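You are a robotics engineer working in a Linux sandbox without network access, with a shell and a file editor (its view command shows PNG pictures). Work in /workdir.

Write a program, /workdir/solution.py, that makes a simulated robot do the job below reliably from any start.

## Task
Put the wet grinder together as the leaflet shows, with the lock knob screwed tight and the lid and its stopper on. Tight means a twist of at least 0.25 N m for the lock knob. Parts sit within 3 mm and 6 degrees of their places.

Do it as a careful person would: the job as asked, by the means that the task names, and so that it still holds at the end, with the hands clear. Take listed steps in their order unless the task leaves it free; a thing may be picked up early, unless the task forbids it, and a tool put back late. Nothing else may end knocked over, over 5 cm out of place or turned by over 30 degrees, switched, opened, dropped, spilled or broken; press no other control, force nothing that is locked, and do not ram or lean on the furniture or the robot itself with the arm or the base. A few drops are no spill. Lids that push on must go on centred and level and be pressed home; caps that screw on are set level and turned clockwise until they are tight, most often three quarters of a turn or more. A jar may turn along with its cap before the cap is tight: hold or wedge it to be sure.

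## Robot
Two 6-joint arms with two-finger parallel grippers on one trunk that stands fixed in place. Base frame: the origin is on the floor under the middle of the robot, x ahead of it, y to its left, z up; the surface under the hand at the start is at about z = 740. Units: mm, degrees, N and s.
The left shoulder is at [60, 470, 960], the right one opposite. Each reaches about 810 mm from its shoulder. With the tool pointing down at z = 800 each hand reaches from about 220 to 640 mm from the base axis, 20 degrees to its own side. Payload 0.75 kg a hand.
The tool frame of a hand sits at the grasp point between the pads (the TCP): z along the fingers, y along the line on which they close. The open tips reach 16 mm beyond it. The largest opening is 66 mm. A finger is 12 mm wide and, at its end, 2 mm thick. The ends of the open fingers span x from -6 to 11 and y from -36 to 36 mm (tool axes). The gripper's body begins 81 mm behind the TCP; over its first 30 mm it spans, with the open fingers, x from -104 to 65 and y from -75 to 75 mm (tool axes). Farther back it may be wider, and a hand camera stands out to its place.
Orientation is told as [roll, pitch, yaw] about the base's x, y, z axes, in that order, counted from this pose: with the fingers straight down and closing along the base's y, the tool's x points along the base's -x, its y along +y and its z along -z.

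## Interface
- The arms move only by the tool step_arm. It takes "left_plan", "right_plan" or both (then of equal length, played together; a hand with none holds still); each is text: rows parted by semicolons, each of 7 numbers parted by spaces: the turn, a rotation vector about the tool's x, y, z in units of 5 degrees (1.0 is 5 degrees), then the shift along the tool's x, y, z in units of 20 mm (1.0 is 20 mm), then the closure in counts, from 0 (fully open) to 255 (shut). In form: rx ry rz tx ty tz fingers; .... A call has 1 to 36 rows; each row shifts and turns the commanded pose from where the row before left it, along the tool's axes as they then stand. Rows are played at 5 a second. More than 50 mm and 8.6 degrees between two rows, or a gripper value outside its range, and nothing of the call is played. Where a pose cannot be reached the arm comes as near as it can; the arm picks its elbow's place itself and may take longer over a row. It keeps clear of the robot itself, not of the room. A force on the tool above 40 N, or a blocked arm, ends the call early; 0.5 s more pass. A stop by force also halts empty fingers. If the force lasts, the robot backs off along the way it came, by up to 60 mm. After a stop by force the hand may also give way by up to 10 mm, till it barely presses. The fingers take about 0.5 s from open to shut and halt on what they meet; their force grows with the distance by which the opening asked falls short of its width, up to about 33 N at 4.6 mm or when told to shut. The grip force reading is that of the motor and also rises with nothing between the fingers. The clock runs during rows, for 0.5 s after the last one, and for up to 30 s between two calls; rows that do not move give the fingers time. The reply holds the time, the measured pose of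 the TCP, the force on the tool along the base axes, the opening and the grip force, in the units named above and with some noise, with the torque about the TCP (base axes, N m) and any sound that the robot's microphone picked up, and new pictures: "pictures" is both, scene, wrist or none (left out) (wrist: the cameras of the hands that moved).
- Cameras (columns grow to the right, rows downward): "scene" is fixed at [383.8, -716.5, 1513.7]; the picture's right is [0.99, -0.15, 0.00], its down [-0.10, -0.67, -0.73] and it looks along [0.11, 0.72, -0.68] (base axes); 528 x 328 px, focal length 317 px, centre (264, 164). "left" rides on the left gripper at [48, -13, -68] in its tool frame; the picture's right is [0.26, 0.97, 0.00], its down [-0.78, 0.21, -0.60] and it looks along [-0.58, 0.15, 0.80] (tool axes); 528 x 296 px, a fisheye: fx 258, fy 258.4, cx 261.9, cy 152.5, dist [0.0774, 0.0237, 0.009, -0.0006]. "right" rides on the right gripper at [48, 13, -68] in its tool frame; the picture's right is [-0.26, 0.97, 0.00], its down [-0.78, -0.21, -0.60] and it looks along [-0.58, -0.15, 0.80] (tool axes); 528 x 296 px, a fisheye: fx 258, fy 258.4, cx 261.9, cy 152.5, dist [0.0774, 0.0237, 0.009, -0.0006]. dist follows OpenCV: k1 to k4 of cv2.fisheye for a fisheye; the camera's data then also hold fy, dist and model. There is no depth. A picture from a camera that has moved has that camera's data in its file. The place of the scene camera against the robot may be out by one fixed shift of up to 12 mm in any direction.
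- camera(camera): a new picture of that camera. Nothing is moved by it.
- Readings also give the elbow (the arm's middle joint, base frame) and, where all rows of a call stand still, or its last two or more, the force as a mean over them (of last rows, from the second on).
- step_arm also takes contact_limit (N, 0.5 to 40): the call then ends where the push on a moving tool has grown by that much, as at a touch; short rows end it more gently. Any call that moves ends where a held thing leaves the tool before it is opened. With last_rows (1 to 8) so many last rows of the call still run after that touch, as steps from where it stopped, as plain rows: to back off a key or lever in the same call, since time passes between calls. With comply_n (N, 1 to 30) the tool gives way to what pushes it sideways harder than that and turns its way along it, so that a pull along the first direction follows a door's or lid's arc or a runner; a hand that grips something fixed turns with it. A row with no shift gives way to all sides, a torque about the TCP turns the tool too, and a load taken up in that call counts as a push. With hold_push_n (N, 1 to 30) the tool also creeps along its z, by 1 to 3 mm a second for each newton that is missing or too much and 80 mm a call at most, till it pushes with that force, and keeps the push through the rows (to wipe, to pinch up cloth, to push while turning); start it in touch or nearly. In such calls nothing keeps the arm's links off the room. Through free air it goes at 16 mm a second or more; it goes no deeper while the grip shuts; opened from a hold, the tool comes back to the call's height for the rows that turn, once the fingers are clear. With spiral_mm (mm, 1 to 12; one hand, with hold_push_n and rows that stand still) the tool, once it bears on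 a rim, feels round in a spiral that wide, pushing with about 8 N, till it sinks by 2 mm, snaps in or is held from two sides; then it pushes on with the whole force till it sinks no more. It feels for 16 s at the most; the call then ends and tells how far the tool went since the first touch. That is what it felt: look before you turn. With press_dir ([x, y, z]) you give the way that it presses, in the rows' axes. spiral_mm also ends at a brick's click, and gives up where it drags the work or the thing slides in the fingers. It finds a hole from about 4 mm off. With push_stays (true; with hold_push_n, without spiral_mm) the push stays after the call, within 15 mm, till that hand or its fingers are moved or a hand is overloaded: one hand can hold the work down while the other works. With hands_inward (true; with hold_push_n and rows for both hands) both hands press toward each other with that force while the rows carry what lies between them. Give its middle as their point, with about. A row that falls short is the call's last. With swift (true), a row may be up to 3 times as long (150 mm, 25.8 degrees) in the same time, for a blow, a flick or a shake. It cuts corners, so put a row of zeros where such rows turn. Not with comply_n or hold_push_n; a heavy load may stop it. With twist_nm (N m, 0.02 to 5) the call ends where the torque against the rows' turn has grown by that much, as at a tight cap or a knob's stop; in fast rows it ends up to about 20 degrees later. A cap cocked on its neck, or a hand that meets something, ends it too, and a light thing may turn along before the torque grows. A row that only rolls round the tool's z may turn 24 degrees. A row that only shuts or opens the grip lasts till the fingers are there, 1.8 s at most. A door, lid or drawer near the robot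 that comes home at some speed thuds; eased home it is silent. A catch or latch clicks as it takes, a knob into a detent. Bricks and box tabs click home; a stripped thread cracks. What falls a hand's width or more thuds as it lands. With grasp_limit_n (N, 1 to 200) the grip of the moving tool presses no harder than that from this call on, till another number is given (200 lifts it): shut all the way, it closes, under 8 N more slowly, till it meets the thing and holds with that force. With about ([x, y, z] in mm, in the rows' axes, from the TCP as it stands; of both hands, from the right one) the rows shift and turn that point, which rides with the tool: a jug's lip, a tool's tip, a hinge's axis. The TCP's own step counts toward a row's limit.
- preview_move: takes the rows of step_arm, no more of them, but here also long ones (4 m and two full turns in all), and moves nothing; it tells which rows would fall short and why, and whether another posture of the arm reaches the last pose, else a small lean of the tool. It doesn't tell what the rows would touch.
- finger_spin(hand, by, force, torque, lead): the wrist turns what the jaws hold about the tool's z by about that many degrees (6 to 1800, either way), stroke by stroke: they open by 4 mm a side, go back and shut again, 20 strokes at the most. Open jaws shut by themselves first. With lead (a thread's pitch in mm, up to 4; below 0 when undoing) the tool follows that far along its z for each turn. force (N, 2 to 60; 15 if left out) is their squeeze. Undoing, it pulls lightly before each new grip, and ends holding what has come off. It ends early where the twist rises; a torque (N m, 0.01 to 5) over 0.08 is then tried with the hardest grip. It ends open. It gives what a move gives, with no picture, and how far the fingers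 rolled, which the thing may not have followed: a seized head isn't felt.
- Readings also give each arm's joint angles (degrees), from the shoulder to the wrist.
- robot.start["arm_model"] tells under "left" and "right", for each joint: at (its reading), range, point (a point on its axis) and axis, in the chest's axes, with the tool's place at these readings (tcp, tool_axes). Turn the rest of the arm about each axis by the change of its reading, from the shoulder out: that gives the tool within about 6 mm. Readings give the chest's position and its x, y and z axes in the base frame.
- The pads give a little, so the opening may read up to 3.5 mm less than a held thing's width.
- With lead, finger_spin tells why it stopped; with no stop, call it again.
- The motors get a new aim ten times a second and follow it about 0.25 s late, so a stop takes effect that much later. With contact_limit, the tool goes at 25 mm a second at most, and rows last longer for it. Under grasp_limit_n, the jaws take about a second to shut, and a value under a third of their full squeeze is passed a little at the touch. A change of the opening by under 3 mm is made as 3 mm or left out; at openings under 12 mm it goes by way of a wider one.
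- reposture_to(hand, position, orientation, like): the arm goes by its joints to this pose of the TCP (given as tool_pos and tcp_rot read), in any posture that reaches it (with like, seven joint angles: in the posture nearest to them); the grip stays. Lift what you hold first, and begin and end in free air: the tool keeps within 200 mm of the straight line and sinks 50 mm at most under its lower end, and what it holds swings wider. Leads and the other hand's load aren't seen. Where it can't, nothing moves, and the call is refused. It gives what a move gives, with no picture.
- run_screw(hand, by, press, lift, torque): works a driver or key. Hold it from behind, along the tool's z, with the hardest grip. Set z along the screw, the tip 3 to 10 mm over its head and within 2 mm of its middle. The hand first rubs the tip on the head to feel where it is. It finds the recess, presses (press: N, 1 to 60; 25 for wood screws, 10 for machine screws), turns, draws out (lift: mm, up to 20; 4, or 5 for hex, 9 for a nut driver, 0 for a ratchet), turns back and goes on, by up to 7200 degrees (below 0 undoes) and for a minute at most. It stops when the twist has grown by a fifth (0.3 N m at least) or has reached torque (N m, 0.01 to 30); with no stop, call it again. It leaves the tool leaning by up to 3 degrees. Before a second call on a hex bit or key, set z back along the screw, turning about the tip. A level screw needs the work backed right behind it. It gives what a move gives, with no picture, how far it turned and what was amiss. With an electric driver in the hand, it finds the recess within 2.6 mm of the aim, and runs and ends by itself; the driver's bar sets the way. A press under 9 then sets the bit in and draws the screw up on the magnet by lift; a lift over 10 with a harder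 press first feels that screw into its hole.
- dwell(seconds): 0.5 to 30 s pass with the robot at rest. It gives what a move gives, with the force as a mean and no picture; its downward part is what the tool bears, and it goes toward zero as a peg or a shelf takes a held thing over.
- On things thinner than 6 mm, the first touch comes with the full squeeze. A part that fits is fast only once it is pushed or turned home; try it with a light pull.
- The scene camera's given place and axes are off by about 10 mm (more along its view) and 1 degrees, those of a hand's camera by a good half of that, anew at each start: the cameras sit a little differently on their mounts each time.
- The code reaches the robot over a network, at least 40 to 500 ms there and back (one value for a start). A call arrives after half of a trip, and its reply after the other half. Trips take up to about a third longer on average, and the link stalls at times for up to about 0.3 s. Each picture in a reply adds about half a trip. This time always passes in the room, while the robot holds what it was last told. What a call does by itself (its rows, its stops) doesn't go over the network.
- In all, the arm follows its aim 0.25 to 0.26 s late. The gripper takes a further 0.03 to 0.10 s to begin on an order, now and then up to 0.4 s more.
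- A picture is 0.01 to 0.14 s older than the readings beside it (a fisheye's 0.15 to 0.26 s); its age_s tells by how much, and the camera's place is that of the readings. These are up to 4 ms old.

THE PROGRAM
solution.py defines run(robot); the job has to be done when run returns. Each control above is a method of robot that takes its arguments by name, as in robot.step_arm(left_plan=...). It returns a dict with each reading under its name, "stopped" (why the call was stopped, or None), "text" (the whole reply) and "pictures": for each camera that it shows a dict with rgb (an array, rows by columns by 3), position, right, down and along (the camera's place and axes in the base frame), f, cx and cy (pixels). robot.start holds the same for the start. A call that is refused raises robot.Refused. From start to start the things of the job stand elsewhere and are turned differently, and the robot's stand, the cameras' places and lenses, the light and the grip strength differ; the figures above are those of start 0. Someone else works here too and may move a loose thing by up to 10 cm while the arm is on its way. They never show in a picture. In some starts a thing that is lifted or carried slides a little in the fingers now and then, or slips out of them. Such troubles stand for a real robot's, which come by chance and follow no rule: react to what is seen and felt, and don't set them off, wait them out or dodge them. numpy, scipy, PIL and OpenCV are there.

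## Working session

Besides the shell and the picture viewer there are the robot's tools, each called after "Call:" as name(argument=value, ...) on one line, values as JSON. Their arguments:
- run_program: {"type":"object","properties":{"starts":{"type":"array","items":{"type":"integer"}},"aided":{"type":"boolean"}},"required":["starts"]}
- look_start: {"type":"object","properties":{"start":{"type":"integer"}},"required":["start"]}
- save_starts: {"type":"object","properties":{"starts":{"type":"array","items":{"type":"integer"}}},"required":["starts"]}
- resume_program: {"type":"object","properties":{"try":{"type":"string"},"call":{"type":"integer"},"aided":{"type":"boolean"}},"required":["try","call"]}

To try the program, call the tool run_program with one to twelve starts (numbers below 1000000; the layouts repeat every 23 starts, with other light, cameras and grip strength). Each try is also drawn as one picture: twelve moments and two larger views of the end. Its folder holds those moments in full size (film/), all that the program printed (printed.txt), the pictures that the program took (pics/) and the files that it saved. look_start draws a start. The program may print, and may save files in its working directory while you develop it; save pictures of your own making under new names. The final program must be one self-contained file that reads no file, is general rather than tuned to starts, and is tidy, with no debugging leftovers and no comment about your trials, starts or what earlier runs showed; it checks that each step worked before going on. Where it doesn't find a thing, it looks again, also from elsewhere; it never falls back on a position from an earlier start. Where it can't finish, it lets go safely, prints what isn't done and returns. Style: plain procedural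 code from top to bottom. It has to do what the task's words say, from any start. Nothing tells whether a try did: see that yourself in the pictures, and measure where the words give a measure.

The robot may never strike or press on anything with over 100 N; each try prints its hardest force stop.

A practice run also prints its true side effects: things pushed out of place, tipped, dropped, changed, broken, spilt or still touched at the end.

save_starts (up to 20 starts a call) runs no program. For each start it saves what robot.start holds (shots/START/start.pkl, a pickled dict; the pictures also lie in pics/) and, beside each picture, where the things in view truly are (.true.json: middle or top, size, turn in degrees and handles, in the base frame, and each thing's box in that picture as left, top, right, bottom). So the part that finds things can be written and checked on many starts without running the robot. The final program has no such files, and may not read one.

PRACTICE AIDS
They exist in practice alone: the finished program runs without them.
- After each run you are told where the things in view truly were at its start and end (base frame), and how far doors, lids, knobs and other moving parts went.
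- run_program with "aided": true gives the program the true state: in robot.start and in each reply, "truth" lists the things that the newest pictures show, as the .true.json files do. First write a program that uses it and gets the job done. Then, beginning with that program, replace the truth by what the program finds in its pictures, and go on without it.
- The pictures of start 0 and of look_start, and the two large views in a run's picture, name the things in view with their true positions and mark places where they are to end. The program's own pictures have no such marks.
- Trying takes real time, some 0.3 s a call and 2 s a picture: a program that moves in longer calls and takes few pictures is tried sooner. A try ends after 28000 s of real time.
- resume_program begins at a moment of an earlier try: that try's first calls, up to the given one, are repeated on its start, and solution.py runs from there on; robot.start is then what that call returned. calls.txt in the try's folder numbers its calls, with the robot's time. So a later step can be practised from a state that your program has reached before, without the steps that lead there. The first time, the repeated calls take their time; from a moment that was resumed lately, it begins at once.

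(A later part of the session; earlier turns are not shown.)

```bash
cd /workdir; ls; wc -l src/*.py; cat src/10_kinematics.py src/20_motion.py
```

```text
build.sh
cal.py
dv.py
errfit.py
geo.py
kba.py
lg.sh
lib0.py
mk.py
pics
runs
sfm.py
shots
solution.py
src
start0
t_cal.py
tmp
tools.py
   183 src/10_kinematics.py
   274 src/20_motion.py
   201 src/25_shapes.py
    63 src/30_camera.py
   138 src/35_calibration.py
   173 src/40_fitting.py
   163 src/45_finding.py
   282 src/50_planning.py
   135 src/55_travel.py
   122 src/60_survey.py
   201 src/65_handling.py
   140 src/70_fitting_parts.py
   193 src/80_job.py
    38 src/dev.py
  2306 total
"""Assembles the wet grinder with both arms. Units are mm, degrees and N; poses are 4 x 4 matrices."""
from itertools import product
from types import SimpleNamespace

import cv2
import numpy as np
from scipy.sparse.csgraph import dijkstra
from scipy.spatial import ConvexHull
from scipy.spatial.transform import Rotation

cv2.setNumThreads(1)

LEFT, RIGHT = "left", "right"
HANDS = (LEFT, RIGHT)
TABLE = 740.0
MAT = 748.0
UP = np.array([0.0, 0.0, 1.0])

state = SimpleNamespace()


class Trouble(Exception):
    """A step did not work out."""


# ---------------------------------------------------------------- geometry

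def norm(v):
    return np.linalg.norm(v, axis=-1)


def unit(v):
    v = np.asarray(v, float)
    return v / (norm(v)[..., None] + 1e-12)


def wrap(angle, period=360.0):
    return (angle + period / 2) % period - period / 2


def frame(position=(0, 0, 0), rotation=np.eye(3)):
    pose = np.eye(4)
    pose[:3, :3], pose[:3, 3] = rotation, position
    return pose


def shift(x=0.0, y=0.0, z=0.0):
    return frame((x, y, z))


def axis_turn(axis, degrees):
    c, s = np.cos(np.radians(degrees)), np.sin(np.radians(degrees))
    i, j = (axis + 1) % 3, (axis + 2) % 3
    pose = np.eye(4)
    pose[i, i], pose[i, j], pose[j, i], pose[j, j] = c, -s, s, c
    return pose


def rx(degrees):
    return axis_turn(0, degrees)


def ry(degrees):
    return axis_turn(1, degrees)


def rz(degrees):
    return axis_turn(2, degrees)


def twist(v):
    """Pose from a shift (mm) and a rotation vector (degrees)."""
    return frame(v[:3], cv2.Rodrigues(np.radians(np.asarray(v[3:6], float)))[0])


def untwist(pose):
    return np.r_[pose[:3, 3], np.degrees(Rotation.from_matrix(pose[:3, :3]).as_rotvec())]


def inv(pose):
    return frame(-pose[:3, :3].T @ pose[:3, 3], pose[:3, :3].T)


def apply(pose, points):
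    return np.asarray(points, float) @ pose[:3, :3].T + pose[:3, 3]


def blend(a, b, share):
    return a @ twist(untwist(inv(a) @ b) * share)


def heading(v):
    return np.degrees(np.arctan2(v[1], v[0]))


def angle(a, b):
    return np.degrees(np.arccos(np.clip(unit(a) @ unit(b), -1, 1)))


def pointing(position, azimuth, lean, spin=0.0):
    """Tool pose that leans from straight down toward an azimuth; spin 0 has the camera underneath."""
    return frame(position) @ rz(azimuth) @ ry(180 - lean) @ rz(spin)


# ---------------------------------------------------------------- arm model

SHOULDER = {LEFT: np.array([60.0, 470.0, 960.0]), RIGHT: np.array([60.0, -470.0, 960.0])}
SENSE = {LEFT: -1.0, RIGHT: 1.0}
UPPER_ARM, FOREARM, HAND_LENGTH = (59.5, 0.0, 300.0), 300.0, 199.7
LOWEST = np.array([-170.0, -95.0, 19.0, -170.0, 10.0, -171.0])
HIGHEST = np.array([170.0, 69.5, 160.0, 170.0, 123.0, 171.0])


def links(hand, q):
    """Frames of the upper arm, the forearm and the tool at the joint angles q."""
    s = SENSE[hand]
    upper = frame(SHOULDER[hand]) @ rz(s * q[0]) @ ry(q[1])
    fore = upper @ frame(UPPER_ARM) @ ry(q[2]) @ rz(s * q[3])
    tool = fore @ shift(z=FOREARM) @ ry(q[4]) @ rz(s * q[5]) @ shift(z=HAND_LENGTH)
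    return upper, fore, tool


def forward(hand, q):
    return links(hand, q)[2]


def inverse(hand, pose, flip=False):
    """Elbow-up joint angles for a tool pose or an array of them; out of reach the arm is stretched toward it."""
    s = SENSE[hand]
    x, y, z = np.moveaxis(pose[..., :3, 3] - pose[..., :3, 2] * HAND_LENGTH - SHOULDER[hand], -1, 0)
    upper, crank = np.hypot(UPPER_ARM[0], UPPER_ARM[2]), np.arctan2(UPPER_ARM[0], UPPER_ARM[2])
    bend = np.arccos(np.clip((x * x + y * y + z * z - upper ** 2 - FOREARM ** 2) / (2 * upper * FOREARM), -1, 1))
    pitch = np.arctan2(np.hypot(x, y), z) - np.arctan2(FOREARM * np.sin(bend), upper + FOREARM * np.cos(bend))
    waist = np.arctan2(y, x)
    cos_w, sin_w, cos_p, sin_p = (f(a)[..., None] for a in (waist, pitch + bend) for f in (np.cos, np.sin))
    ahead = cos_w * pose[..., 0, :3] + sin_w * pose[..., 1, :3]
    mx, my = cos_p * ahead - sin_p * pose[..., 2, :3], cos_w * pose[..., 1, :3] - sin_w * pose[..., 0, :3]
    mz = sin_p * ahead + cos_p * pose[..., 2, :3]
    side = -1 if flip else 1
    roll, spin = np.arctan2(side * my[..., 2], side * mx[..., 2]), np.arctan2(side * mz[..., 1], -side * mz[..., 0])
    return np.degrees(np.stack([s * waist, pitch - crank, bend + crank, s * roll, side * np.arccos(mz[..., 2].clip(-1, 1)), s * spin], -1))


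def slack(q):
    """Degrees left to the nearest joint limit; the stretched elbow and wrist count as limits."""
    return np.minimum(q - LOWEST, HIGHEST - q).min(-1)


def mounting(hand, errors):
    """Where the arm truly stands. errors: six joint offsets, the camera's and the stand's twist."""
    return frame(SHOULDER[hand]) @ twist(errors[12:18]) @ frame(-SHOULDER[hand])


def true_tool(hand, q):
    arm = state.arms[hand]
    return arm.stand @ forward(hand, q + arm.errors[:6]) @ arm.jaws


def true_camera(hand, q, errors=None):
    errors, given = state.arms[hand].errors if errors is None else errors, state.arms[hand].mount
    seat = frame(given[:3, 3] + errors[6:9], twist(errors[6:12])[:3, :3] @ given[:3, :3])
    return mounting(hand, errors) @ forward(hand, q + errors[:6]) @ seat


def lens(hand):
    """The hand camera's pose in the tool frame."""
    return inv(true_tool(hand, LOWEST)) @ true_camera(hand, LOWEST)


def joints_for(hand, pose):
    """Joint readings at which the tool truly has this pose."""
    arm = state.arms[hand]
    return inverse(hand, inv(arm.stand) @ pose @ inv(arm.jaws)) - arm.errors[:6]


def tool_pose(hand):
    return true_tool(hand, state.arms[hand].q)


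def bearing(hand, position):
    return heading(np.asarray(position)[:2] - SHOULDER[hand][:2])


# ---------------------------------------------------------------- motion

OPEN, SHUT = 0, 255
FULL_OPENING = 66.0
SAG = np.array([(0, 0.19, 0.11, 0, 0.07, 0), (0, 0.15, 0.156, 0.6, 0.35, 0)])
FRICTION = np.array([(0.28, 0, 0.1, 0.12, 0.12, 0.25), (0, 0.085, 0.055, 0, 0, 0)])
COMPLIANCE = np.array([0.05, 0.014, 0.017, 0.05, 0.035, 0.3])
LIFTING_LIMIT = 100.0
JERK = np.array([0.11, 0.06, 0.06, 0.11, 0.09, 0.1])
JOINT_SETS = [np.flatnonzero([n >> j & 1 for j in range(6)]) for n in range(1, 64)]


def read_pose(reply, hand):
    turn = Rotation.from_euler("xyz", reply[hand + "_tcp_rot"], degrees=True).as_matrix()
    return frame(reply[hand + "_tool_pos"], turn @ np.diag([-1.0, 1.0, -1.0]))


def picture_pose(picture):
    u, _, v = np.linalg.svd(np.array([picture["right"], picture["down"], picture["along"]], float).T)
    return frame(picture["position"], u @ v)


def take_readings(reply):
    for hand, arm in state.arms.items():
        arm.q = inverse(hand, read_pose(reply, hand), reply[hand + "_joint angles"][5] < 0)
        arm.opening = reply[hand + "_opening"]
        arm.force = np.array(reply[hand + "_ft_force"], float)
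        arm.torque = np.array(reply[hand + "_wrist_torque"], float)
    return reply


def begin(robot):
    state.robot, state.shapes = robot, make_shapes()
    state.arms, state.poses, state.held, state.lost, state.grips, state.mounted = {}, {}, {}, {}, {}, {}
    state.random, state.tried, state.relayed, state.origins = np.random.default_rng(1), [], set(), {}
    for hand in HANDS:
        mount = inv(read_pose(robot.start, hand)) @ picture_pose(robot.start["pictures"][hand])
        mount[:3, 3] = 48, 13 * SENSE[hand], -68
        state.arms[hand] = SimpleNamespace(errors=np.zeros(18), stand=np.eye(4), jaws=np.eye(4), mount=mount,
                                           grip=OPEN, tint=np.zeros(2), load=0.0, up=-UP, bias=np.zeros((2, 6)))
    take_readings(robot.start)
    for hand in HANDS:
        anchor(hand)


def anchor(hand):
    """Makes the arm's aim known again by sending it to where it is."""
    arm = state.arms[hand]
    arm.aim, arm.anchored = arm.q + band(hand, arm.q).mean(0), True
    pose = forward(hand, arm.aim)
    turn = Rotation.from_matrix(pose[:3, :3] @ np.diag([-1.0, 1.0, -1.0])).as_euler("xyz", degrees=True)
    try:
        take_readings(state.robot.reposture_to(hand=hand, position=pose[:3, 3].tolist(), orientation=turn.tolist()))
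    except state.robot.Refused:
        arm.aim, arm.anchored = arm.q.copy(), False


def steady(hand):
    """Anchors the arm, except under a load that it would sink with."""
    if not state.arms[hand].anchored or state.arms[hand].load < 10:
        anchor(hand)


def row_text(steps, grips):
    return "; ".join(" ".join("%.5f" % v for v in np.r_[s[3:] / 5, s[:3] / 20]) + " %d" % g
                     for s, g in zip(steps, grips))


def play(paths, **options):
    """Sends the arms' aims along equally long lists of joint angles, one row each."""
    count = len(next(iter(paths.values())))
    for first in range(0, count, 36):
        plans = {}
        for hand, path in paths.items():
            arm = state.arms[hand]
            poses = [forward(hand, q) for q in [arm.aim] + list(path[first:first + 36])]
            steps = [untwist(inv(a) @ b) for a, b in zip(poses, poses[1:])]
            plans[hand + "_plan"] = row_text(steps, [arm.grip] * len(steps))
            arm.aim = np.array(path[first:first + 36][-1])
        reply = take_readings(state.robot.step_arm(**plans, **options))
        if reply["stopped"]:
            for hand in paths:
                state.arms[hand].aim, state.arms[hand].anchored = state.arms[hand].q.copy(), False
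            break
    check_holds()
    return reply


def check_holds():
    """Fingers that have shut altogether have lost what they held."""
    for hand, (name, grasp) in state.held.items():
        if state.arms[hand].opening < 1.5:
            state.lost[name] = (tool_pose(hand) @ state.held.pop(hand)[1])[:3, 3]
            set_load(hand, 0.0)
            raise Trouble("the %s slipped out of the %s hand" % (name, hand))


def timed(hand, corners, pace=1.0):
    """Rows along a chain of joint angles, eased in and out, within the limits for one row."""
    dense = [corners[0]]
    for a, b in zip(corners, corners[1:]):
        dense += list(np.linspace(a, b, int(np.abs(b - a).max() / 4) + 2)[1:])
    dense = np.array(dense)
    poses = [forward(hand, q) for q in dense]
    steps = np.array([untwist(inv(a) @ b) for a, b in zip(poses, poses[1:])])
    cost = np.max([norm(steps[:, :3]) / 40, norm(steps[:, 3:]) / 7.5, np.abs(np.diff(dense, axis=0)).max(1) / 8], 0)
    along = np.r_[0, np.cumsum(cost / pace + 1e-6)]
    count = int(np.ceil(along[-1] + 1.2 * min(1.0, along[-1] / 2)))
    speed = np.minimum(1.0, 0.4 * np.minimum(np.arange(count) + 1, count - np.arange(count)) + 0.1)
    marks = np.cumsum(speed) / speed.sum() * along[-1]
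    return list(np.array([np.interp(marks, along, column) for column in dense.T]).T)


def band(hand, q):
    """A joint sticks while its aim leads it by something between these two bounds, set by weight and friction."""
    arm = state.arms[hand]
    lever, droop = jacobian(hand, q, (0, 0, -150))[2], arm.load * COMPLIANCE * jacobian(hand, q, (0, 0, 15))[2]
    friction = FRICTION[0] + FRICTION[1] * np.abs(lever) + 0.33 * np.abs(droop)
    return SAG[0] + SAG[1] * lever + droop + np.outer((-1, 1), friction) + arm.bias


def set_load(hand, weight):
    state.arms[hand].load, state.arms[hand].bias = weight, np.zeros((2, 6))


def follow(hand, path, **options):
    """Takes the arm along joint angles, aiming ahead of them by what weight and friction hold back."""
    arm = state.arms[hand]
    lead, aims = arm.aim - arm.q, []
    for before, q in zip([arm.q] + list(path), path):
        bounds = band(hand, q)
        lead = np.clip(np.clip(lead, *bounds) + 5 * (q - before), *bounds)
        aims.append(q + lead)
    return play({hand: timed_again(hand, aims)}, **options)


def relax(hand):
    """Eases the aims to where the arm bears its load and presses on nothing."""
    arm = state.arms[hand]
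    play({hand: timed_again(hand, np.linspace(arm.aim, arm.q + band(hand, arm.q).mean(0), 4)[1:])})


def timed_again(hand, aims):
    """Splits any row that has become too long."""
    rows, last = [], state.arms[hand].aim
    for q in aims:
        step = untwist(inv(forward(hand, last)) @ forward(hand, q))
        count = int(max(norm(step[:3]) / 47, norm(step[3:]) / 8.3)) + 1
        rows += list(np.linspace(last, q, count + 1)[1:])
        last = q
    return rows


def straight(hand, start, goal):
    """Joint angles along the tool's straight way between two poses."""
    step = untwist(inv(start) @ goal)
    count = int(max(norm(step[:3]) / 12, norm(step[3:]) / 5)) + 2
    return [joints_for(hand, blend(start, goal, share)) for share in np.linspace(0, 1, count)]


def glide(hand, goal, pace=0.5, **options):
    return follow(hand, timed(hand, straight(hand, tool_pose(hand), goal), pace), **options)


def jacobian(hand, q, point):
    """Shift of a point that rides with the tool, and the tool's turn, per degree of each joint."""
    pose = true_tool(hand, q)
    moved = [true_tool(hand, q + step) for step in np.eye(6) * 0.01]
    return 100 * np.array([np.r_[apply(m, point) - apply(pose, point), untwist(m @ inv(pose))[3:]] for m in moved]).T


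def offset(hand, goal, point):
    """The shift of a point that rides with the tool, and the turn, that are left to a goal."""
    pose = tool_pose(hand)
    return np.r_[apply(goal, point) - apply(pose, point), untwist(goal @ inv(pose))[3:]]


def can_lift(hand, q):
    """Whether the shoulder is strong enough to raise the load at this reach."""
    return -state.arms[hand].load * jacobian(hand, q, (0, 0, 0))[2, 1] < LIFTING_LIMIT


def joint_step(slopes, miss, lifting):
    """The joint changes that best make up a miss, given that every joint that is moved jerks and may fall short."""
    sizes, best = norm(slopes.T), (np.inf, np.zeros(6))
    for joints in JOINT_SETS:
        change, part, doubt = np.zeros(6), slopes[:, joints], 0.1 * sizes
        change[joints] = np.linalg.solve(part.T @ part + np.diag(doubt[joints] ** 2), part.T @ miss)
        cost = np.sum((slopes @ change - miss) ** 2) + np.sum((doubt * change) ** 2) + np.sum((JERK * sizes)[joints] ** 2)
        if cost < best[0] and (lifting or change[1] >= 0):
            best = cost, change
    return best[1]


def step_toward(hand, goal, point, tolerance):
    """One short step toward a goal; a joint that did not follow last time is pushed a little harder."""
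    arm, scale = state.arms[hand], np.r_[tolerance, 0.8, 0.8, 0.8]
    before, levers, (low, high) = arm.q, jacobian(hand, arm.q, point), band(hand, arm.q)
    most = 0.3 + 4 * COMPLIANCE * norm(levers[:3].T)
    lead = np.clip(arm.aim - arm.q, low - most, high + most)
    lifting = can_lift(hand, arm.q)
    change = joint_step(levers / scale[:, None], offset(hand, goal, point) / scale, lifting)
    lead = np.where(change > 0, np.maximum(lead + 0.7 * change, high + change - 0.05), lead)
    lead = np.where(change < 0, np.minimum(lead + 0.7 * change, low + change + 0.05), lead)
    if change[0] == 0:
        lead[0] = 0
    if change[1] == 0 and not lifting:
        lead[1] = (low[1] + high[1]) / 2
    if play({hand: timed_again(hand, [arm.q + lead])})["stopped"]:
        relax(hand)
        raise Trouble("the %s arm met something" % hand)
    followed = np.array([change < 0, change > 0]) * ((arm.q - before) * np.sign(change) > np.maximum(0.15, 0.7 * np.abs(change)))
    arm.bias = np.clip(arm.bias + 0.35 * followed * (arm.aim - arm.q - band(hand, arm.q)), -0.5, 0.5)


def settle(hand, goal, point=(0, 0, 0), tolerance=(0.6, 0.6, 1.5), tries=8):
    """Brings a point of the tool to its place."""
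    for _ in range(tries):
        miss = offset(hand, goal, point) / np.r_[tolerance, 2.2, 2.2, 1.5]
        if max(norm(miss[:2]), np.abs(miss).max()) < 1:
            break
        step_toward(hand, goal, point, tolerance)


def push_of(hand):
    """How hard a sinking tool presses down, beyond its load and the joints' friction."""
    arm = state.arms[hand]
    return arm.force[2] + 0.9 * arm.load - 3.0


def descend(hand, goal, point=(0, 0, 0), step=4.0, push=3.5, tolerance=0.6, up=UP):
    """Lowers the tool straight to a goal in short steps; returns how far above it something holds it up, else 0."""
    height, stalls = -offset(hand, goal, point)[:3] @ up, 0
    while height > 0.4 * step:
        step_toward(hand, frame(up * max(height - step, 0)) @ goal, point, (tolerance, tolerance, 0.5 + 0.2 * step))
        before, height = height, -offset(hand, goal, point)[:3] @ up
        stalls = stalls + 1 if before - height < 0.3 * min(step, before) else 0
        if stalls and push_of(hand) > push or stalls > 5:
            return height
    return 0.0


def hold_still(hand, rows=1, **options):
    return play({hand: [state.arms[hand].aim] * rows}, **options)


def set_grip(hand, closure, **options):
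    state.arms[hand].grip = int(closure)
    return hold_still(hand, 3, **options)


def open_to(hand, opening):
    """Opens the fingers with the arm at ease; that may shift the arm's aim."""
    relax(hand)
    set_grip(hand, closure_for(opening))
    anchor(hand)


def press(hand, force):
    """Pushes straight down with about this force, by aiming each joint ahead by its share of it."""
    arm = state.arms[hand]
    for share in (0.4, 0.7, 1, 1, 1):
        levers = -jacobian(hand, arm.q, (0, 0, 0))[2]
        low, high = band(hand, arm.q)
        lead = (low + high) / 2 + (high - low) / 2 * np.clip(levers, -1, 1) + share * force * COMPLIANCE * levers
        if play({hand: timed_again(hand, np.linspace(arm.aim, arm.q + lead, 3)[1:])})["stopped"]:
            return anchor(hand)
    relax(hand)


def closure_for(opening):
    return int(np.clip(round(255 * (1 - opening / FULL_OPENING)), OPEN, SHUT))
```

```bash
cd /workdir; cat src/65_handling.py src/70_fitting_parts.py
```

```text
# ---------------------------------------------------------------- picking up and putting down

WEIGHTS = {"drum": 14.0, "roller": 4.7, "lid": 1.0}


def move(hand, goal, pace=0.5):
    """A straight move that is not meant to touch anything."""
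    reply = glide(hand, goal, pace)
    if reply["stopped"]:
        raise Trouble("the %s arm was stopped: %s" % (hand, reply["stopped"]))


def lose(name, reason):
    """Gives up a part's known pose, keeping only where to look for it."""
    state.lost[name] = state.poses.pop(name)[:3, 3]
    raise Trouble(reason)


def confirm(hand, name):
    """Fits a resting part to a new picture; if it is not where it was, its place is forgotten."""
    pose, share = fit(name, state.poses[name], pictures(hand), looseness(name, state.poses[name], 4))
    if share < 0.4 * SIGNS[kind_of(name)][4]:
        lose(name, "the %s is not where it was" % name)
    note(name, pose)


def measure_grasp(hand, views):
    """Fits the held part's pose in the hand, whose own camera sees a wiper only edge on."""
    name, grasp = state.held[hand]
    spread = (5, 1, 5, 2, 7, 2) if len(views) > 1 else (1, 0.3, 1, 0.4, 1, 0.4) if kind_of(name) == "wiper" else (3, 1, 3, 2, 5, 2)
    state.held[hand] = name, fit(name, grasp, views, spread, hand, pivot=inv(grasp)[:3, 3])[0]


def close_on(hand, name, grip):
    """Shuts the fingers and checks by their opening that they have the part."""
    set_grip(hand, SHUT, grasp_limit_n=10 if name == "ring" else 200)
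    hold_still(hand, 4)
    if not -5 < state.arms[hand].opening - grip.width < 4:
        open_to(hand, grip.width + 14)
        state.tried.append(tool_pose(hand))
        raise Trouble("the %s hand did not get hold of the %s" % (hand, name))


def check_arrival(hand, goal, allowed):
    if norm(offset(hand, goal, (0, 0, 0))[:3]) > allowed:
        relax(hand)
        state.tried.append(goal)
        raise Trouble("the %s hand was held up short of its goal" % hand)


def take_as_held(hand, name, pose, grip):
    """Notes a part as held; the closing fingers have centred it between them."""
    slip = inv(pose @ grip.tool) @ tool_pose(hand)
    state.held[hand] = name, shift(-slip[0, 3], 0, -slip[2, 3]) @ inv(grip.closed)
    state.arms[hand].up = grip.up
    set_load(hand, WEIGHTS.get(kind_of(name), 0.0))


def pick_up(hand, name, plan):
    set_grip(hand, OPEN)
    travel(hand, backed(state.poses[name] @ plan.grip.tool, HOVER))
    confirm(hand, name)
    state.arms[hand].grip = closure_for(plan.opening)
    move(hand, backed(state.poses[name] @ plan.grip.tool, 20))
    confirm(hand, name)
    goal = state.poses[name] @ plan.grip.tool
    settle(hand, backed(goal, 20), tolerance=(1.5, 1.5, 5), tries=3)
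    descend(hand, goal, step=5, tolerance=1.0, up=way_off(goal))
    settle(hand, goal, tolerance=(1.2, 1.2, 1), tries=4)
    check_arrival(hand, goal, 6)
    close_on(hand, name, plan.grip)
    state.origins[hand] = state.poses.pop(name)
    take_as_held(hand, name, state.origins[hand], plan.grip)
    move(hand, raised(tool_pose(hand), HOVER), 0.3)
    measure_grasp(hand, pictures(hand))


def let_go(hand, opening, rise):
    """Takes the part's weight off the arm, opens the fingers and raises them off the part."""
    name, grasp = state.held.pop(hand)
    state.poses[name] = tool_pose(hand) @ grasp
    set_load(hand, 0.0)
    open_to(hand, opening)
    move(hand, raised(tool_pose(hand), rise), 0.4)


def put_down(hand, place, opening):
    """Stands the held part on the table."""
    name = state.held[hand][0]
    travel(hand, raised(place @ inv(state.held[hand][1]), HOVER))
    measure_grasp(hand, pictures(hand))
    goal = place @ inv(state.held[hand][1])
    move(hand, raised(goal, 14))
    descend(hand, raised(goal, -5), step=3, push=3, tolerance=2)
    check_arrival(hand, goal, 18 if kind_of(name) == "wiper" else 10)
    let_go(hand, opening, HOVER)
    state.poses[name] = frame(np.r_[state.poses[name][:2, 3], place[2, 3]], place[:3, :3])


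def put_aside(hand):
    """Stands the held part where it came from, or wherever else the hand can put it."""
    name, grasp = state.held[hand]
    places = [set_down(name, frame(spot) @ rz(turn)) for spot in free_spots(name) for turn in range(0, 360, 30)]
    places = np.array(([state.origins[hand]] if hand in state.origins else []) + places).reshape(-1, 4, 4)
    tools = places @ inv(grasp)
    costs = strain(hand, tools) + strain(hand, raised(tools, HOVER)) + 5 * (np.arange(len(places)) > 0)
    for k in np.argsort(costs)[:min(60, np.isfinite(costs).sum())]:
        cost, opening = crowding(hand, tools[k], state.arms[hand].opening, standing(), HOVER)
        if np.isfinite(cost):
            return put_down(hand, places[k], opening)
    raise Trouble("no place to put the %s down" % name)


def hand_over(name, plan):
    """The right hand holds its part out, and the left hand takes it."""
    travel(RIGHT, plan.place @ inv(state.held[RIGHT][1]))
    measure_grasp(RIGHT, pictures(RIGHT))
    part, grip = tool_pose(RIGHT) @ state.held[RIGHT][1] @ plan.twin, plan.take.grip
    set_grip(LEFT, OPEN)
    travel(LEFT, part @ grip.tool @ shift(z=-HOVER))
    for back in (22, 0):
        seen, share = fit(name, part, pictures(LEFT), (3, 3, 3, 1.5, 1.5, 1.5))
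        part = seen if share > 0.2 else part
        state.arms[LEFT].grip = closure_for(grip.width + 20)
        move(LEFT, part @ grip.tool @ shift(z=-back), 0.3)
    settle(LEFT, part @ grip.tool, tolerance=(1, 1, 1))
    check_arrival(LEFT, part @ grip.tool, 6)
    close_on(LEFT, name, grip)
    take_as_held(LEFT, name, part, grip)
    del state.held[RIGHT]
    state.origins.clear()
    set_load(RIGHT, 0.0)
    relax(LEFT)
    open_to(RIGHT, grip.width + 20)
    move(RIGHT, tool_pose(RIGHT) @ shift(z=-HOVER), 0.4)
    measure_grasp(LEFT, pictures(LEFT))


def locate_base():
    """Fits the base to pictures that the free hands take from both sides."""
    base, views = state.poses["base"], []
    for hand, azimuth in product([hand for hand in HANDS if hand not in state.held], (-25, 35)):
        sight = line_of_sight(bearing(hand, base[:3, 3]) + azimuth, 35)
        views.append(look(hand, apply(base, [(0, 0, z) for z in (140, 180, 220)]) - 20 * sight, sight, 240))
    pose, share = fit("base", base, views, (5, 5, 0.7, 0.3, 0.3, 9))
    if share < 0.45:
        for name in ["post", *state.mounted]:
            state.poses.pop(name)
        try:
            find("base", views)
            pose = state.poses["base"]
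        finally:
            note("base", base)
        if state.mounted:
            pose = min((pose @ rz(turn) for turn in range(0, 360, 90)), key=lambda turned: angle(turned[:3, 0], base[:3, 0]))
    note("base", pose)
    pose = fit("base", pose, views, (2, 2, 0.7, 0.3, 0.3, 2))[0]
    note("base", fit("post", pose, views, (1.5, 1.5, 0.7, 0.2, 0.2, 0))[0])
    state.lost.pop("base", None)


def draw_base(step):
    """Slides the base by its post, low down so that it cannot tip."""
    base, arm = state.poses["base"], state.arms[LEFT]
    turned_base = frame(base[:3, 3]) @ rz(heading(-step))
    plan = plan_carry(LEFT, "post", turned_base, [frame(step) @ turned_base], 10)
    if plan is None:
        raise Trouble("no way to take hold of the post")
    grip = turned_base @ plan.grip.tool
    set_grip(LEFT, OPEN)
    travel(LEFT, grip @ shift(z=-70))
    seen, share = fit("post", base, pictures(LEFT), (4, 4, 0.7, 0.2, 0.2, 0))
    if share < 0.2:
        raise Trouble("the base is not where it was")
    grip = frame(seen[:3, 3] - base[:3, 3]) @ grip
    move(LEFT, grip)
    settle(LEFT, grip, tolerance=(1.5, 1.5, 2), tries=3)
    close_on(LEFT, "post", plan.grip)
    for _ in range(int(norm(step) / 5) + 20):
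        gone = (tool_pose(LEFT) - grip)[:3, 3] @ unit(step)
        if gone > norm(step) - 3:
            break
        change = joints_for(LEFT, frame(unit(step) * min(gone + 12, norm(step))) @ grip) - arm.q
        if play({LEFT: timed_again(LEFT, np.linspace(arm.aim, arm.aim + 0.8 * change, 3)[1:])})["stopped"]:
            break
    note("base", frame((tool_pose(LEFT) - grip)[:3, 3] * (1, 1, 0)) @ seen)
    open_to(LEFT, FULL_OPENING)
    move(LEFT, tool_pose(LEFT) @ shift(z=-70))


def bring_base_near():
    """Draws the base into the left arm's reach; it may turn as it slides, so this goes by short pulls."""
    for attempt in range(6):
        locate_base()
        step = plan_drag()
        if norm(step) < 20 or attempt == 5:
            return
        park(RIGHT)
        draw_base(step / np.ceil(norm(step) / 100))


# ---------------------------------------------------------------- putting parts in place

SEATS = {  # the parts in their order, with their poses on the base
    "drum": shift(z=138), "holder": shift(z=167), "roller 1": shift(-59, 0, 188), "roller 2": rz(180) @ shift(-59, 0, 188),
    "wiper 1": rz(90) @ shift(18.1, 0, 155), "wiper 2": rz(270) @ shift(18.1, 0, 155), "plate": shift(z=229),
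    "ring": shift(z=245), "knob": shift(z=257), "lid": shift(z=226), "stopper": shift(z=303.5),
}


def stage(target, point, clear, catches, low, highest):
    """What a part is lined up with, and its point that goes in; heights over its seat at which it is still clear,
    at which it may catch, down to which it is sent, and up to which it counts as being in."""
    return SimpleNamespace(target=target, point=point, clear=clear, catches=catches, low=low, highest=highest)


STAGES = {
    "drum": stage("post", (0, 0, 0), 131, (131, 90), -5, 6), "holder": stage("post", (0, 0, 45), 102, (57, 45, 16), -4, 4),
    "roller": stage("holder", (38, 0, 0), 50, (50,), 21, 31), "wiper": stage("holder", (4, 0, 22), 52, (52,), -4, 4),
    "plate": stage("post", (0, 0, 0), 40, (40,), 3, 7), "ring": stage("post", (0, 0, 0), 24, (24,), 3, 7),
    "knob": stage("post", (0, 0, 0), 12, (15,), 3, 10.5), "lid": stage("drum", (0, 0, 0), 55, (8,), -5, 4),
    "stopper": stage("lid", (0, 0, 0), 11, (11,), -4, 4),
}
APPROACH = 25.0


def sharpness(view, point, radius):
    """How well a picture tells a thing's place: fully across the line of sight, along it by the thing's size."""
    way = point - view.pose[:3, 3]
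    return np.eye(3) - np.outer(unit(way), unit(way)) * (1 - 0.5 * min(1, radius / norm(way)) ** 2)


def misplacement(name, target, views):
    """How far the held part truly is from where the arm's angles put it, measured against its target."""
    part, shifts = tool_pose(LEFT) @ state.held[LEFT][1], (2.5, 2.5, 2.5, 0, 0, 0)
    weights, total, found = 0.01 * np.eye(3), np.zeros(3), 0.0
    for view in views:
        seen, share = fit(name, part, [view], shifts)
        goal, goal_share = fit(target, state.poses[target], [view], shifts)
        found = max(found, goal_share)
        if share > 0.2 and (goal_share > 0.4 or view.hand == RIGHT):
            weight = sharpness(view, part[:3, 3], shape_of(name).radius) * (1 if goal_share > 0.25 else 0.2)
            weights += weight
            total += weight @ ((seen - part) - (goal - state.poses[target]) * (goal_share > 0.25))[:3, 3]
    if found < 0.15:
        state.lost["base"] = state.poses["base"][:3, 3]
        raise Trouble("the %s is not where it was" % target)
    return np.linalg.solve(weights, total)


def watch(name, goal, azimuth):
    """Brings the right camera to where it sees the held part and its target from the side."""
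    step = STAGES[kind_of(name)]
    skin = apply(state.poses[step.target], shape_of(step.target).skin)
    part = apply(raised(goal, step.clear + 8), shape_of(name).skin)
    middle = apply(raised(goal, step.clear), (step.point[0], 0, 0))
    points = np.concatenate([cloud[np.argsort(norm(cloud - middle))[:40:2]] for cloud in (skin, part)])
    lowered = joints_for(LEFT, raised(goal, step.low) @ inv(state.held[LEFT][1]))
    things = obstacles(RIGHT) + arm_things(LEFT, lowered, FULL_OPENING)
    sight = line_of_sight(bearing(RIGHT, middle) + azimuth, 0 if name == "drum" else 28)
    travel(RIGHT, *viewpoints(RIGHT, points, sight, 130 + 0.8 * shape_of(name).radius, things))


def line_up(name, goal):
    """Holds the part over its place and measures with both cameras how far off it truly is."""
    step, grasp = STAGES[kind_of(name)], state.held[LEFT][1]
    travel(LEFT, raised(goal, step.clear + APPROACH) @ inv(grasp))
    descend(LEFT, raised(goal, step.clear + 10) @ inv(grasp), apply(grasp, step.point))
    views = []
    for azimuth in (40, -40):
        watch(name, goal, azimuth)
        views += pictures(RIGHT)
    views += pictures(LEFT)
    measure_grasp(LEFT, views)
    error = misplacement(name, step.target, views)
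    print("   error", error, "views %.0f apart" % angle(*[v.pose[:3, 3] - tool_pose(LEFT)[:3, 3] for v in views[:2]]))
    return frame(-error) @ goal


def lower_into_place(name, goal):
    """Lowers the held part; where it catches it is raised a little and tried again, feeling round for the way in."""
    step, grasp = STAGES[kind_of(name)], state.held[LEFT][1]

    def tool_at(height, aside=(0, 0)):
        return shift(*aside, height) @ goal @ inv(grasp), apply(grasp, step.point)

    for catch in step.catches:
        under = max(catch - 6, step.low)
        descend(LEFT, *tool_at(catch + 5), step=5, push=6, tolerance=0.8)
        for aside in np.r_[np.zeros((2, 2)), circle(1.5, 5), circle(2.8, 7)]:
            settle(LEFT, *tool_at(catch + 3, aside), (0.45, 0.45, 2))
            miss = offset(LEFT, *tool_at(catch + 3, aside))
            short = descend(LEFT, *tool_at(under, aside), step=2, tolerance=0.4)
            print("   [%d] at %d aside %s miss %s short %.1f push %.1f" % (state.robot.n, catch, aside, miss.round(1), short, push_of(LEFT)))
            if not short or short + under < max(catch - 3.5, 2):
                goal = shift(*aside) @ goal
                break
        else:
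            raise Trouble("the %s does not go into its place" % name)
    for push in (5, 11):
        height = step.low + descend(LEFT, *tool_at(step.low), push=push, tolerance=0.8)
        print("   [%d] on: height %.1f push %.1f" % (state.robot.n, height, push_of(LEFT)), offset(LEFT, *tool_at(0)))
        if height < step.highest:
            return
    raise Trouble("the %s stays %.0f mm too high" % (name, height))


def fetch(name):
    """One step toward having a part in the left hand; what that cannot reach well, the right hand brings over."""
    low = max(STAGES[kind_of(name)].low, 0)
    goals = raised(np.array(twins_of(name, state.poses["base"] @ SEATS[name])), low)
    rise = STAGES[kind_of(name)].clear + APPROACH - low
    if RIGHT in state.held:
        plan = state.transfer.take
        if plan is None:
            state.relayed.add(name)
            return put_down(RIGHT, state.transfer.give.goal, state.transfer.give.release)
    else:
        if name not in state.poses:
            find_again(name)
        plan = plan_carry(LEFT, name, state.poses[name], goals, rise)
        if plan is None or (plan.cost > 8 and name not in state.relayed and name not in ("drum", "lid")):
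            state.transfer = plan_transfer(name, goals, rise)
            if state.transfer and (plan is None or state.transfer.total < plan.cost + 4):
                park(LEFT)
                return pick_up(RIGHT, name, state.transfer.give)
        if plan is None:
            if name.endswith("1"):
                twin = kind_of(name) + " 2"
                state.poses[name], state.poses[twin] = state.poses[twin], state.poses[name]
            lose(name, "no way to fetch the %s" % name)
    state.seat, state.release = inv(state.poses["base"]) @ raised(plan.goal, -low), plan.release
    if RIGHT in state.held:
        hand_over(name, state.transfer)
        park(RIGHT)
    else:
        park(RIGHT)
        pick_up(LEFT, name, plan)
    checkpoint(name + " held")
```

```bash
cd /workdir; cat src/80_job.py src/dev.py mk.py /tmp/fresh.py /tmp/resume.py /tmp/ed.py
```

```text
# ---------------------------------------------------------------- the lock knob

STROKE = 140.0
PITCH = 1.25
TWIST = 0.5  # N m at the wrist, whose own friction takes about 0.13 of it


def roll_wrist(to, pace, **options):
    """Rolls the left wrist to an angle; lower angles are clockwise from above."""
    arm = state.arms[LEFT]
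    aims = np.linspace(arm.aim, np.r_[arm.aim[:5], to], int(abs(to - arm.aim[5]) / pace) + 2)[1:]
    stopped = play({LEFT: aims}, **options)["stopped"]
    if stopped:
        anchor(LEFT)
    return stopped


def over_knob(height):
    return pointing(state.poses["knob"][:3, 3] + (0, 0, 24 + height), heading(tool_pose(LEFT)[:3, 1]) - 90, 0)


def regrip_knob():
    """Rolls the open left hand back and takes hold of the knob on the stud."""
    miss = offset(LEFT, over_knob(0), (0, 0, 0))
    if norm(miss[:3]) > 6 or norm(miss[3:]) > 6:
        set_grip(LEFT, OPEN)
        if abs(miss[2]) < 25:
            move(LEFT, raised(tool_pose(LEFT), 35), 0.4)
        place = over_knob(30)[:3, 3]
        travel(LEFT, pointing(place, bearing(LEFT, place), 0))
        pose, share = fit("knob", state.poses["knob"], pictures(LEFT), (4, 4, 2, 0.7, 0.7, 30))
        if share < 0.12:
            del state.mounted["knob"]
            lose("knob", "the knob has left the stud")
        state.poses["knob"] = pose
        move(LEFT, over_knob(0), 0.3)
    if roll_wrist(STROKE, 22):
        raise Trouble("the left wrist could not roll back")
    pose, share = fit("knob", state.poses["knob"], pictures(LEFT), (2, 2, 1, 0.3, 0.3, 10))
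    if share > 0.2:
        state.poses["knob"] = pose
    settle(LEFT, over_knob(0), tolerance=(1.2, 1.2, 1.5), tries=4)
    close_on(LEFT, "knob", grips_of("knob")[0])


def tighten():
    """Leans the wrist clockwise by small steps; tells whether the knob has taken the full twist."""
    arm = state.arms[LEFT]
    for _ in range(12):
        step = np.clip(5 * (TWIST + 0.05 - arm.torque[2]), 0.6, 2.2)
        play({LEFT: [arm.aim - (0, 0, 0, 0, 0, step)] * 2})
        print("      q6 %.1f lag %.1f torque %.2f" % (arm.q[5], arm.q[5] - arm.aim[5], arm.torque[2]))
        if arm.torque[2] >= TWIST:
            return True
    return False


def screw_down():
    """Turns the knob on the stud clockwise, stroke by stroke, till it is tight."""
    arm, seat = state.arms[LEFT], state.poses["base"] @ state.mounted["knob"]
    park(RIGHT)
    for _ in range(18):
        if arm.grip != SHUT:
            regrip_knob()
        start, height = arm.q[5], (state.poses["knob"] - seat)[2, 3]
        if height > 5 and push_of(LEFT) < 2:
            step_toward(LEFT, raised(tool_pose(LEFT), -2), (0, 0, 0), (1.5, 1.5, 0.7))
        stopped = start > 10 - STROKE and roll_wrist(-STROKE, 10, twist_nm=0.35)
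        tight = (stopped or arm.torque[2] > 0.35) and arm.opening > 30 and tighten()
        print("   [%d] knob %.1f high, turned %.0f, push %.1f torque %.2f" % (state.robot.n, height, start - arm.q[5], push_of(LEFT), arm.torque[2]))
        state.poses["knob"] = shift(z=PITCH * (arm.q[5] - start) / 360) @ state.poses["knob"] @ rz(arm.q[5] - start)
        open_to(LEFT, 56)
        if tight:
            move(LEFT, raised(tool_pose(LEFT), HOVER), 0.4)
            if height > 7:
                raise Trouble("the knob jams too high up")
            return
    raise Trouble("the knob does not get tight")


# ---------------------------------------------------------------- the job

def check_seat(name):
    """Looks whether a part sits in its place; a roller's stone shows against the drum's only if it hangs too high."""
    seat, views = state.poses["base"] @ state.mounted[name], pictures(LEFT)
    pose, share = fit(name, seat, views, (2, 2, 6, 2, 2, 3))
    if share > 0.25 and (pose - seat)[2, 3] > 7:
        del state.mounted[name]
        state.poses[name] = pose
        raise Trouble("the %s sits too high" % name)
    if share < 0.12 and kind_of(name) != "roller":
        del state.mounted[name]
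        lose(name, "the %s is not in its place" % name)


def put_on(name):
    """Puts the part that the left hand holds in its place."""
    goal = line_up(name, state.poses["base"] @ state.seat)
    checkpoint(name + " lined up")
    lower_into_place(name, goal)
    if name in ("lid", "stopper"):
        press(LEFT, 23)
    state.mounted[name] = state.seat
    if name == "knob":
        knob = tool_pose(LEFT) @ state.held[LEFT][1]
        if angle(tool_pose(LEFT)[:3, 2], -UP) > 6:
            let_go(LEFT, state.release, HOVER)
        state.held.clear()
        state.poses[name] = frame(knob[:3, 3]) @ rz(heading(knob[:3, 0]))
    else:
        let_go(LEFT, state.release, HOVER)
        note("base", state.poses["base"])
        check_seat(name)


def mount(name):
    for _ in range(8):
        if "base" in state.lost:
            locate_base()
        if name in state.mounted:
            return screw_down() if name == "knob" else None
        if LEFT in state.held:
            put_on(name)
        else:
            fetch(name)
    raise Trouble("the %s does not get into the left hand" % name)


def recover():
    """Brings both hands to rest, draws the empty ones back and raises what is held clear of the grinder."""
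    for hand in sorted(HANDS, key=lambda hand: hand in state.held):
        steady(hand)
        hold_still(hand, 4)
        if hand in state.held:
            name, grasp = state.held[hand]
            x, y, z = (tool_pose(hand) @ grasp - state.poses["base"] @ SEATS[name])[:3, 3]
            rise = STAGES[kind_of(name)].clear + APPROACH - z if np.hypot(x, y) < 15 else 30
            if 0 < rise and z < 200:
                glide(hand, raised(tool_pose(hand), rise), 0.3)
        elif room(hand, state.arms[hand].q, obstacles(hand)) < MARGIN:
            open_to(hand, state.arms[hand].opening + 8)
            glide(hand, tool_pose(hand) @ shift(z=-40), 0.4)


def persist(step, *arguments):
    """Does a step, going on from wherever a trouble has left it; after the same trouble twice it takes a new grip."""
    troubles = []
    while True:
        try:
            if troubles:
                recover()
                for hand, (name, _) in list(state.held.items()):
                    if troubles.count(troubles[-1]) == 2 and kind_of(name) != "wiper":
                        park(other(hand))
                        put_aside(hand)
                        state.lost[name] = state.poses.pop(name)[:3, 3]
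            return step(*arguments)
        except (Trouble, state.robot.Refused) as trouble:
            print("Trouble: %s." % trouble)
            checkpoint("trouble %d" % state.robot.n)
            troubles.append(str(trouble).translate(dict.fromkeys(b"0123456789")))
            if len(troubles) > 11 or troubles.count(troubles[-1]) > (1 if "not found" in troubles[-1] else 4):
                raise Trouble(trouble) from trouble


def clear_hands():
    """Puts down whatever is still held and takes both hands away from the table."""
    for hand in sorted(HANDS, key=lambda hand: hand in state.held):
        if hand in state.held:
            put_aside(hand)
        park(hand)


def work():
    left = [name for name in SEATS if name not in state.mounted]
    try:
        if "base" not in state.poses:
            persist(take_stock)
            checkpoint("stock")
        if not state.mounted and not state.held:
            persist(bring_base_near)
            checkpoint("base")
        while left:
            persist(mount, left[0])
            checkpoint(left.pop(0) + " on")
        persist(clear_hands)
        print("DONE")
    except Trouble:
        print("Not done: %s." % ", ".join(left))
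        try:
            persist(lambda: (recover(), clear_hands()))
        except Trouble:
            print("The hands could not be cleared.")
import pickle, time, os, sys, base64, zlib, traceback
np.set_printoptions(precision=2, suppress=True, linewidth=200)
T0=time.time()
def dlog(name, **kw):
    with open('log.pkl','ab') as f: pickle.dump((name, kw), f)
def snapshot():
    return {k:v for k,v in vars(state).items() if k not in ('robot','shapes','grips')}
def pp(T): return np.r_[T[:3,3],heading(T[:2,0]),angle(T[:3,2],UP)].round(1)
class Spy:
    def __init__(s, robot): s.r=robot; s.start=robot.start; s.Refused=robot.Refused; s.n=0; s.last=robot.start; dlog('start',reply=robot.start)
    def __getattr__(s, k):
        f=getattr(s.r,k)
        def g(**kw):
            r=f(**kw); s.n+=1; s.last=r
            dlog(k, n=s.n, args=kw, reply=dict(r), aims={h:a.aim.copy() for h,a in state.arms.items() if hasattr(a,'aim')}, state=snapshot() if r.get('pictures') else None)
            if r.get('stopped'): print('   [%d] stopped: %s'%(s.n,r['stopped']))
            for l in r['text'].split('\n'):
                if 'sound' in l or 'fell short' in l or 'heard' in l: print('   [%d]'%s.n,l[:200])
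            return r
        return g
def checkpoint(tag):
    dlog('checkpoint',tag=tag,n=state.robot.n,state=snapshot(),reply={}); print('== %s: call %d t %.0f cpu %.0f wall %.0f'%(tag,state.robot.n,state.robot.last.get('t',0),time.process_time(),time.time()-T0),flush=True)
def restore(robot):
    robot=Spy(robot); state.robot,state.shapes,state.grips=robot,make_shapes(),{}
    n,s=pickle.loads(zlib.decompress(base64.b64decode(RESUME))); vars(state).update(s); robot.n=n; take_readings(robot.start); return robot
def traced(name,fmt):
    f=globals()[name]
    def g(*a,**k):
        r=f(*a,**k); t=fmt(r,*a,**k)
        if t: print('   [%d] %s %s'%(state.robot.n,name,t),flush=True)
        return r
    globals()[name]=g
def tracing():
    traced('search',lambda r,n,v:len(v)!=26 and '%s %s %.2f'%(n,pp(r[0]),r[1]))
    traced('fit',lambda r,n,p,v,s,c=None,**k: sys._getframe(2).f_code.co_name not in ('search','refine','<genexpr>','<listcomp>','find_jaws') and '%s in %s by %s: %.2f d %s'%(n,sys._getframe(2).f_code.co_name,''.join(x.hand[0] for x in v),r[1],np.r_[apply(r[0],shape_of(n).middle)-apply(p,shape_of(n).middle),untwist(r[0]@inv(p))[3:]].round(1)))
    traced('close_on',lambda r,h,n,g:'%s %s opening %.1f'%(h,n,state.arms[h].opening))
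    traced('plan_drag',lambda r:'%s from %s'%(r,pp(state.poses['base'])))
    traced('draw_base',lambda r,s:'%s'%pp(state.poses['base']))
"mk.py [run tag]: build solution.py with dev hooks; with a run and a checkpoint tag, embed that state for resume_program"
import sys,glob,pickle,zlib,base64,ast
src=''.join(open(f).read() for f in sorted(glob.glob('/workdir/src/[0-9]*.py')))+open('/workdir/src/dev.py').read()
if len(sys.argv)>2:
    f=open(glob.glob('/workdir/runs/%s/log.pkl'%sys.argv[1])[0],'rb'); ck=None
    while True:
        try: n,k=pickle.load(f)
        except Exception: break
        if n=='checkpoint' and k['tag']==sys.argv[2]: ck=k
    st=ck['state']
    import numpy as np
    for a in st['arms'].values():
        for key,v in (('load',0.0),('bias',np.zeros((2,6))),('anchored',True)):
            if not hasattr(a,key): setattr(a,key,v)
    src+='RESUME=%r\n'%base64.b64encode(zlib.compress(pickle.dumps((ck['n'],st)))).decode(); print('call',ck['n'])
src+=open('/tmp/main.py').read(); ast.parse(src); open('/workdir/solution.py','w').write(src)
def run(robot):
    begin(Spy(robot)); tracing(); work()
def run(robot):
    restore(robot); tracing(); work()
def sub(f,a,b):
    f='/workdir/src/'+f; s=open(f).read(); assert s.count(a)==1,(f,s.count(a),a); open(f,'w').write(s.replace(a,b))
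def redef(f,name,new):
    import re
    f='/workdir/src/'+f; s=open(f).read(); m=re.search(r'^def %s\(.*?(?=^\S|\Z)'%name,s,re.S|re.M) 
    i=s.index('\ndef %s('%name)+1; m=re.search(r'\n\n\n(?=\S)|\n*\Z',s[i:]); open(f,'w').write(s[:i]+new.strip('\n')+s[i+m.start():])
```

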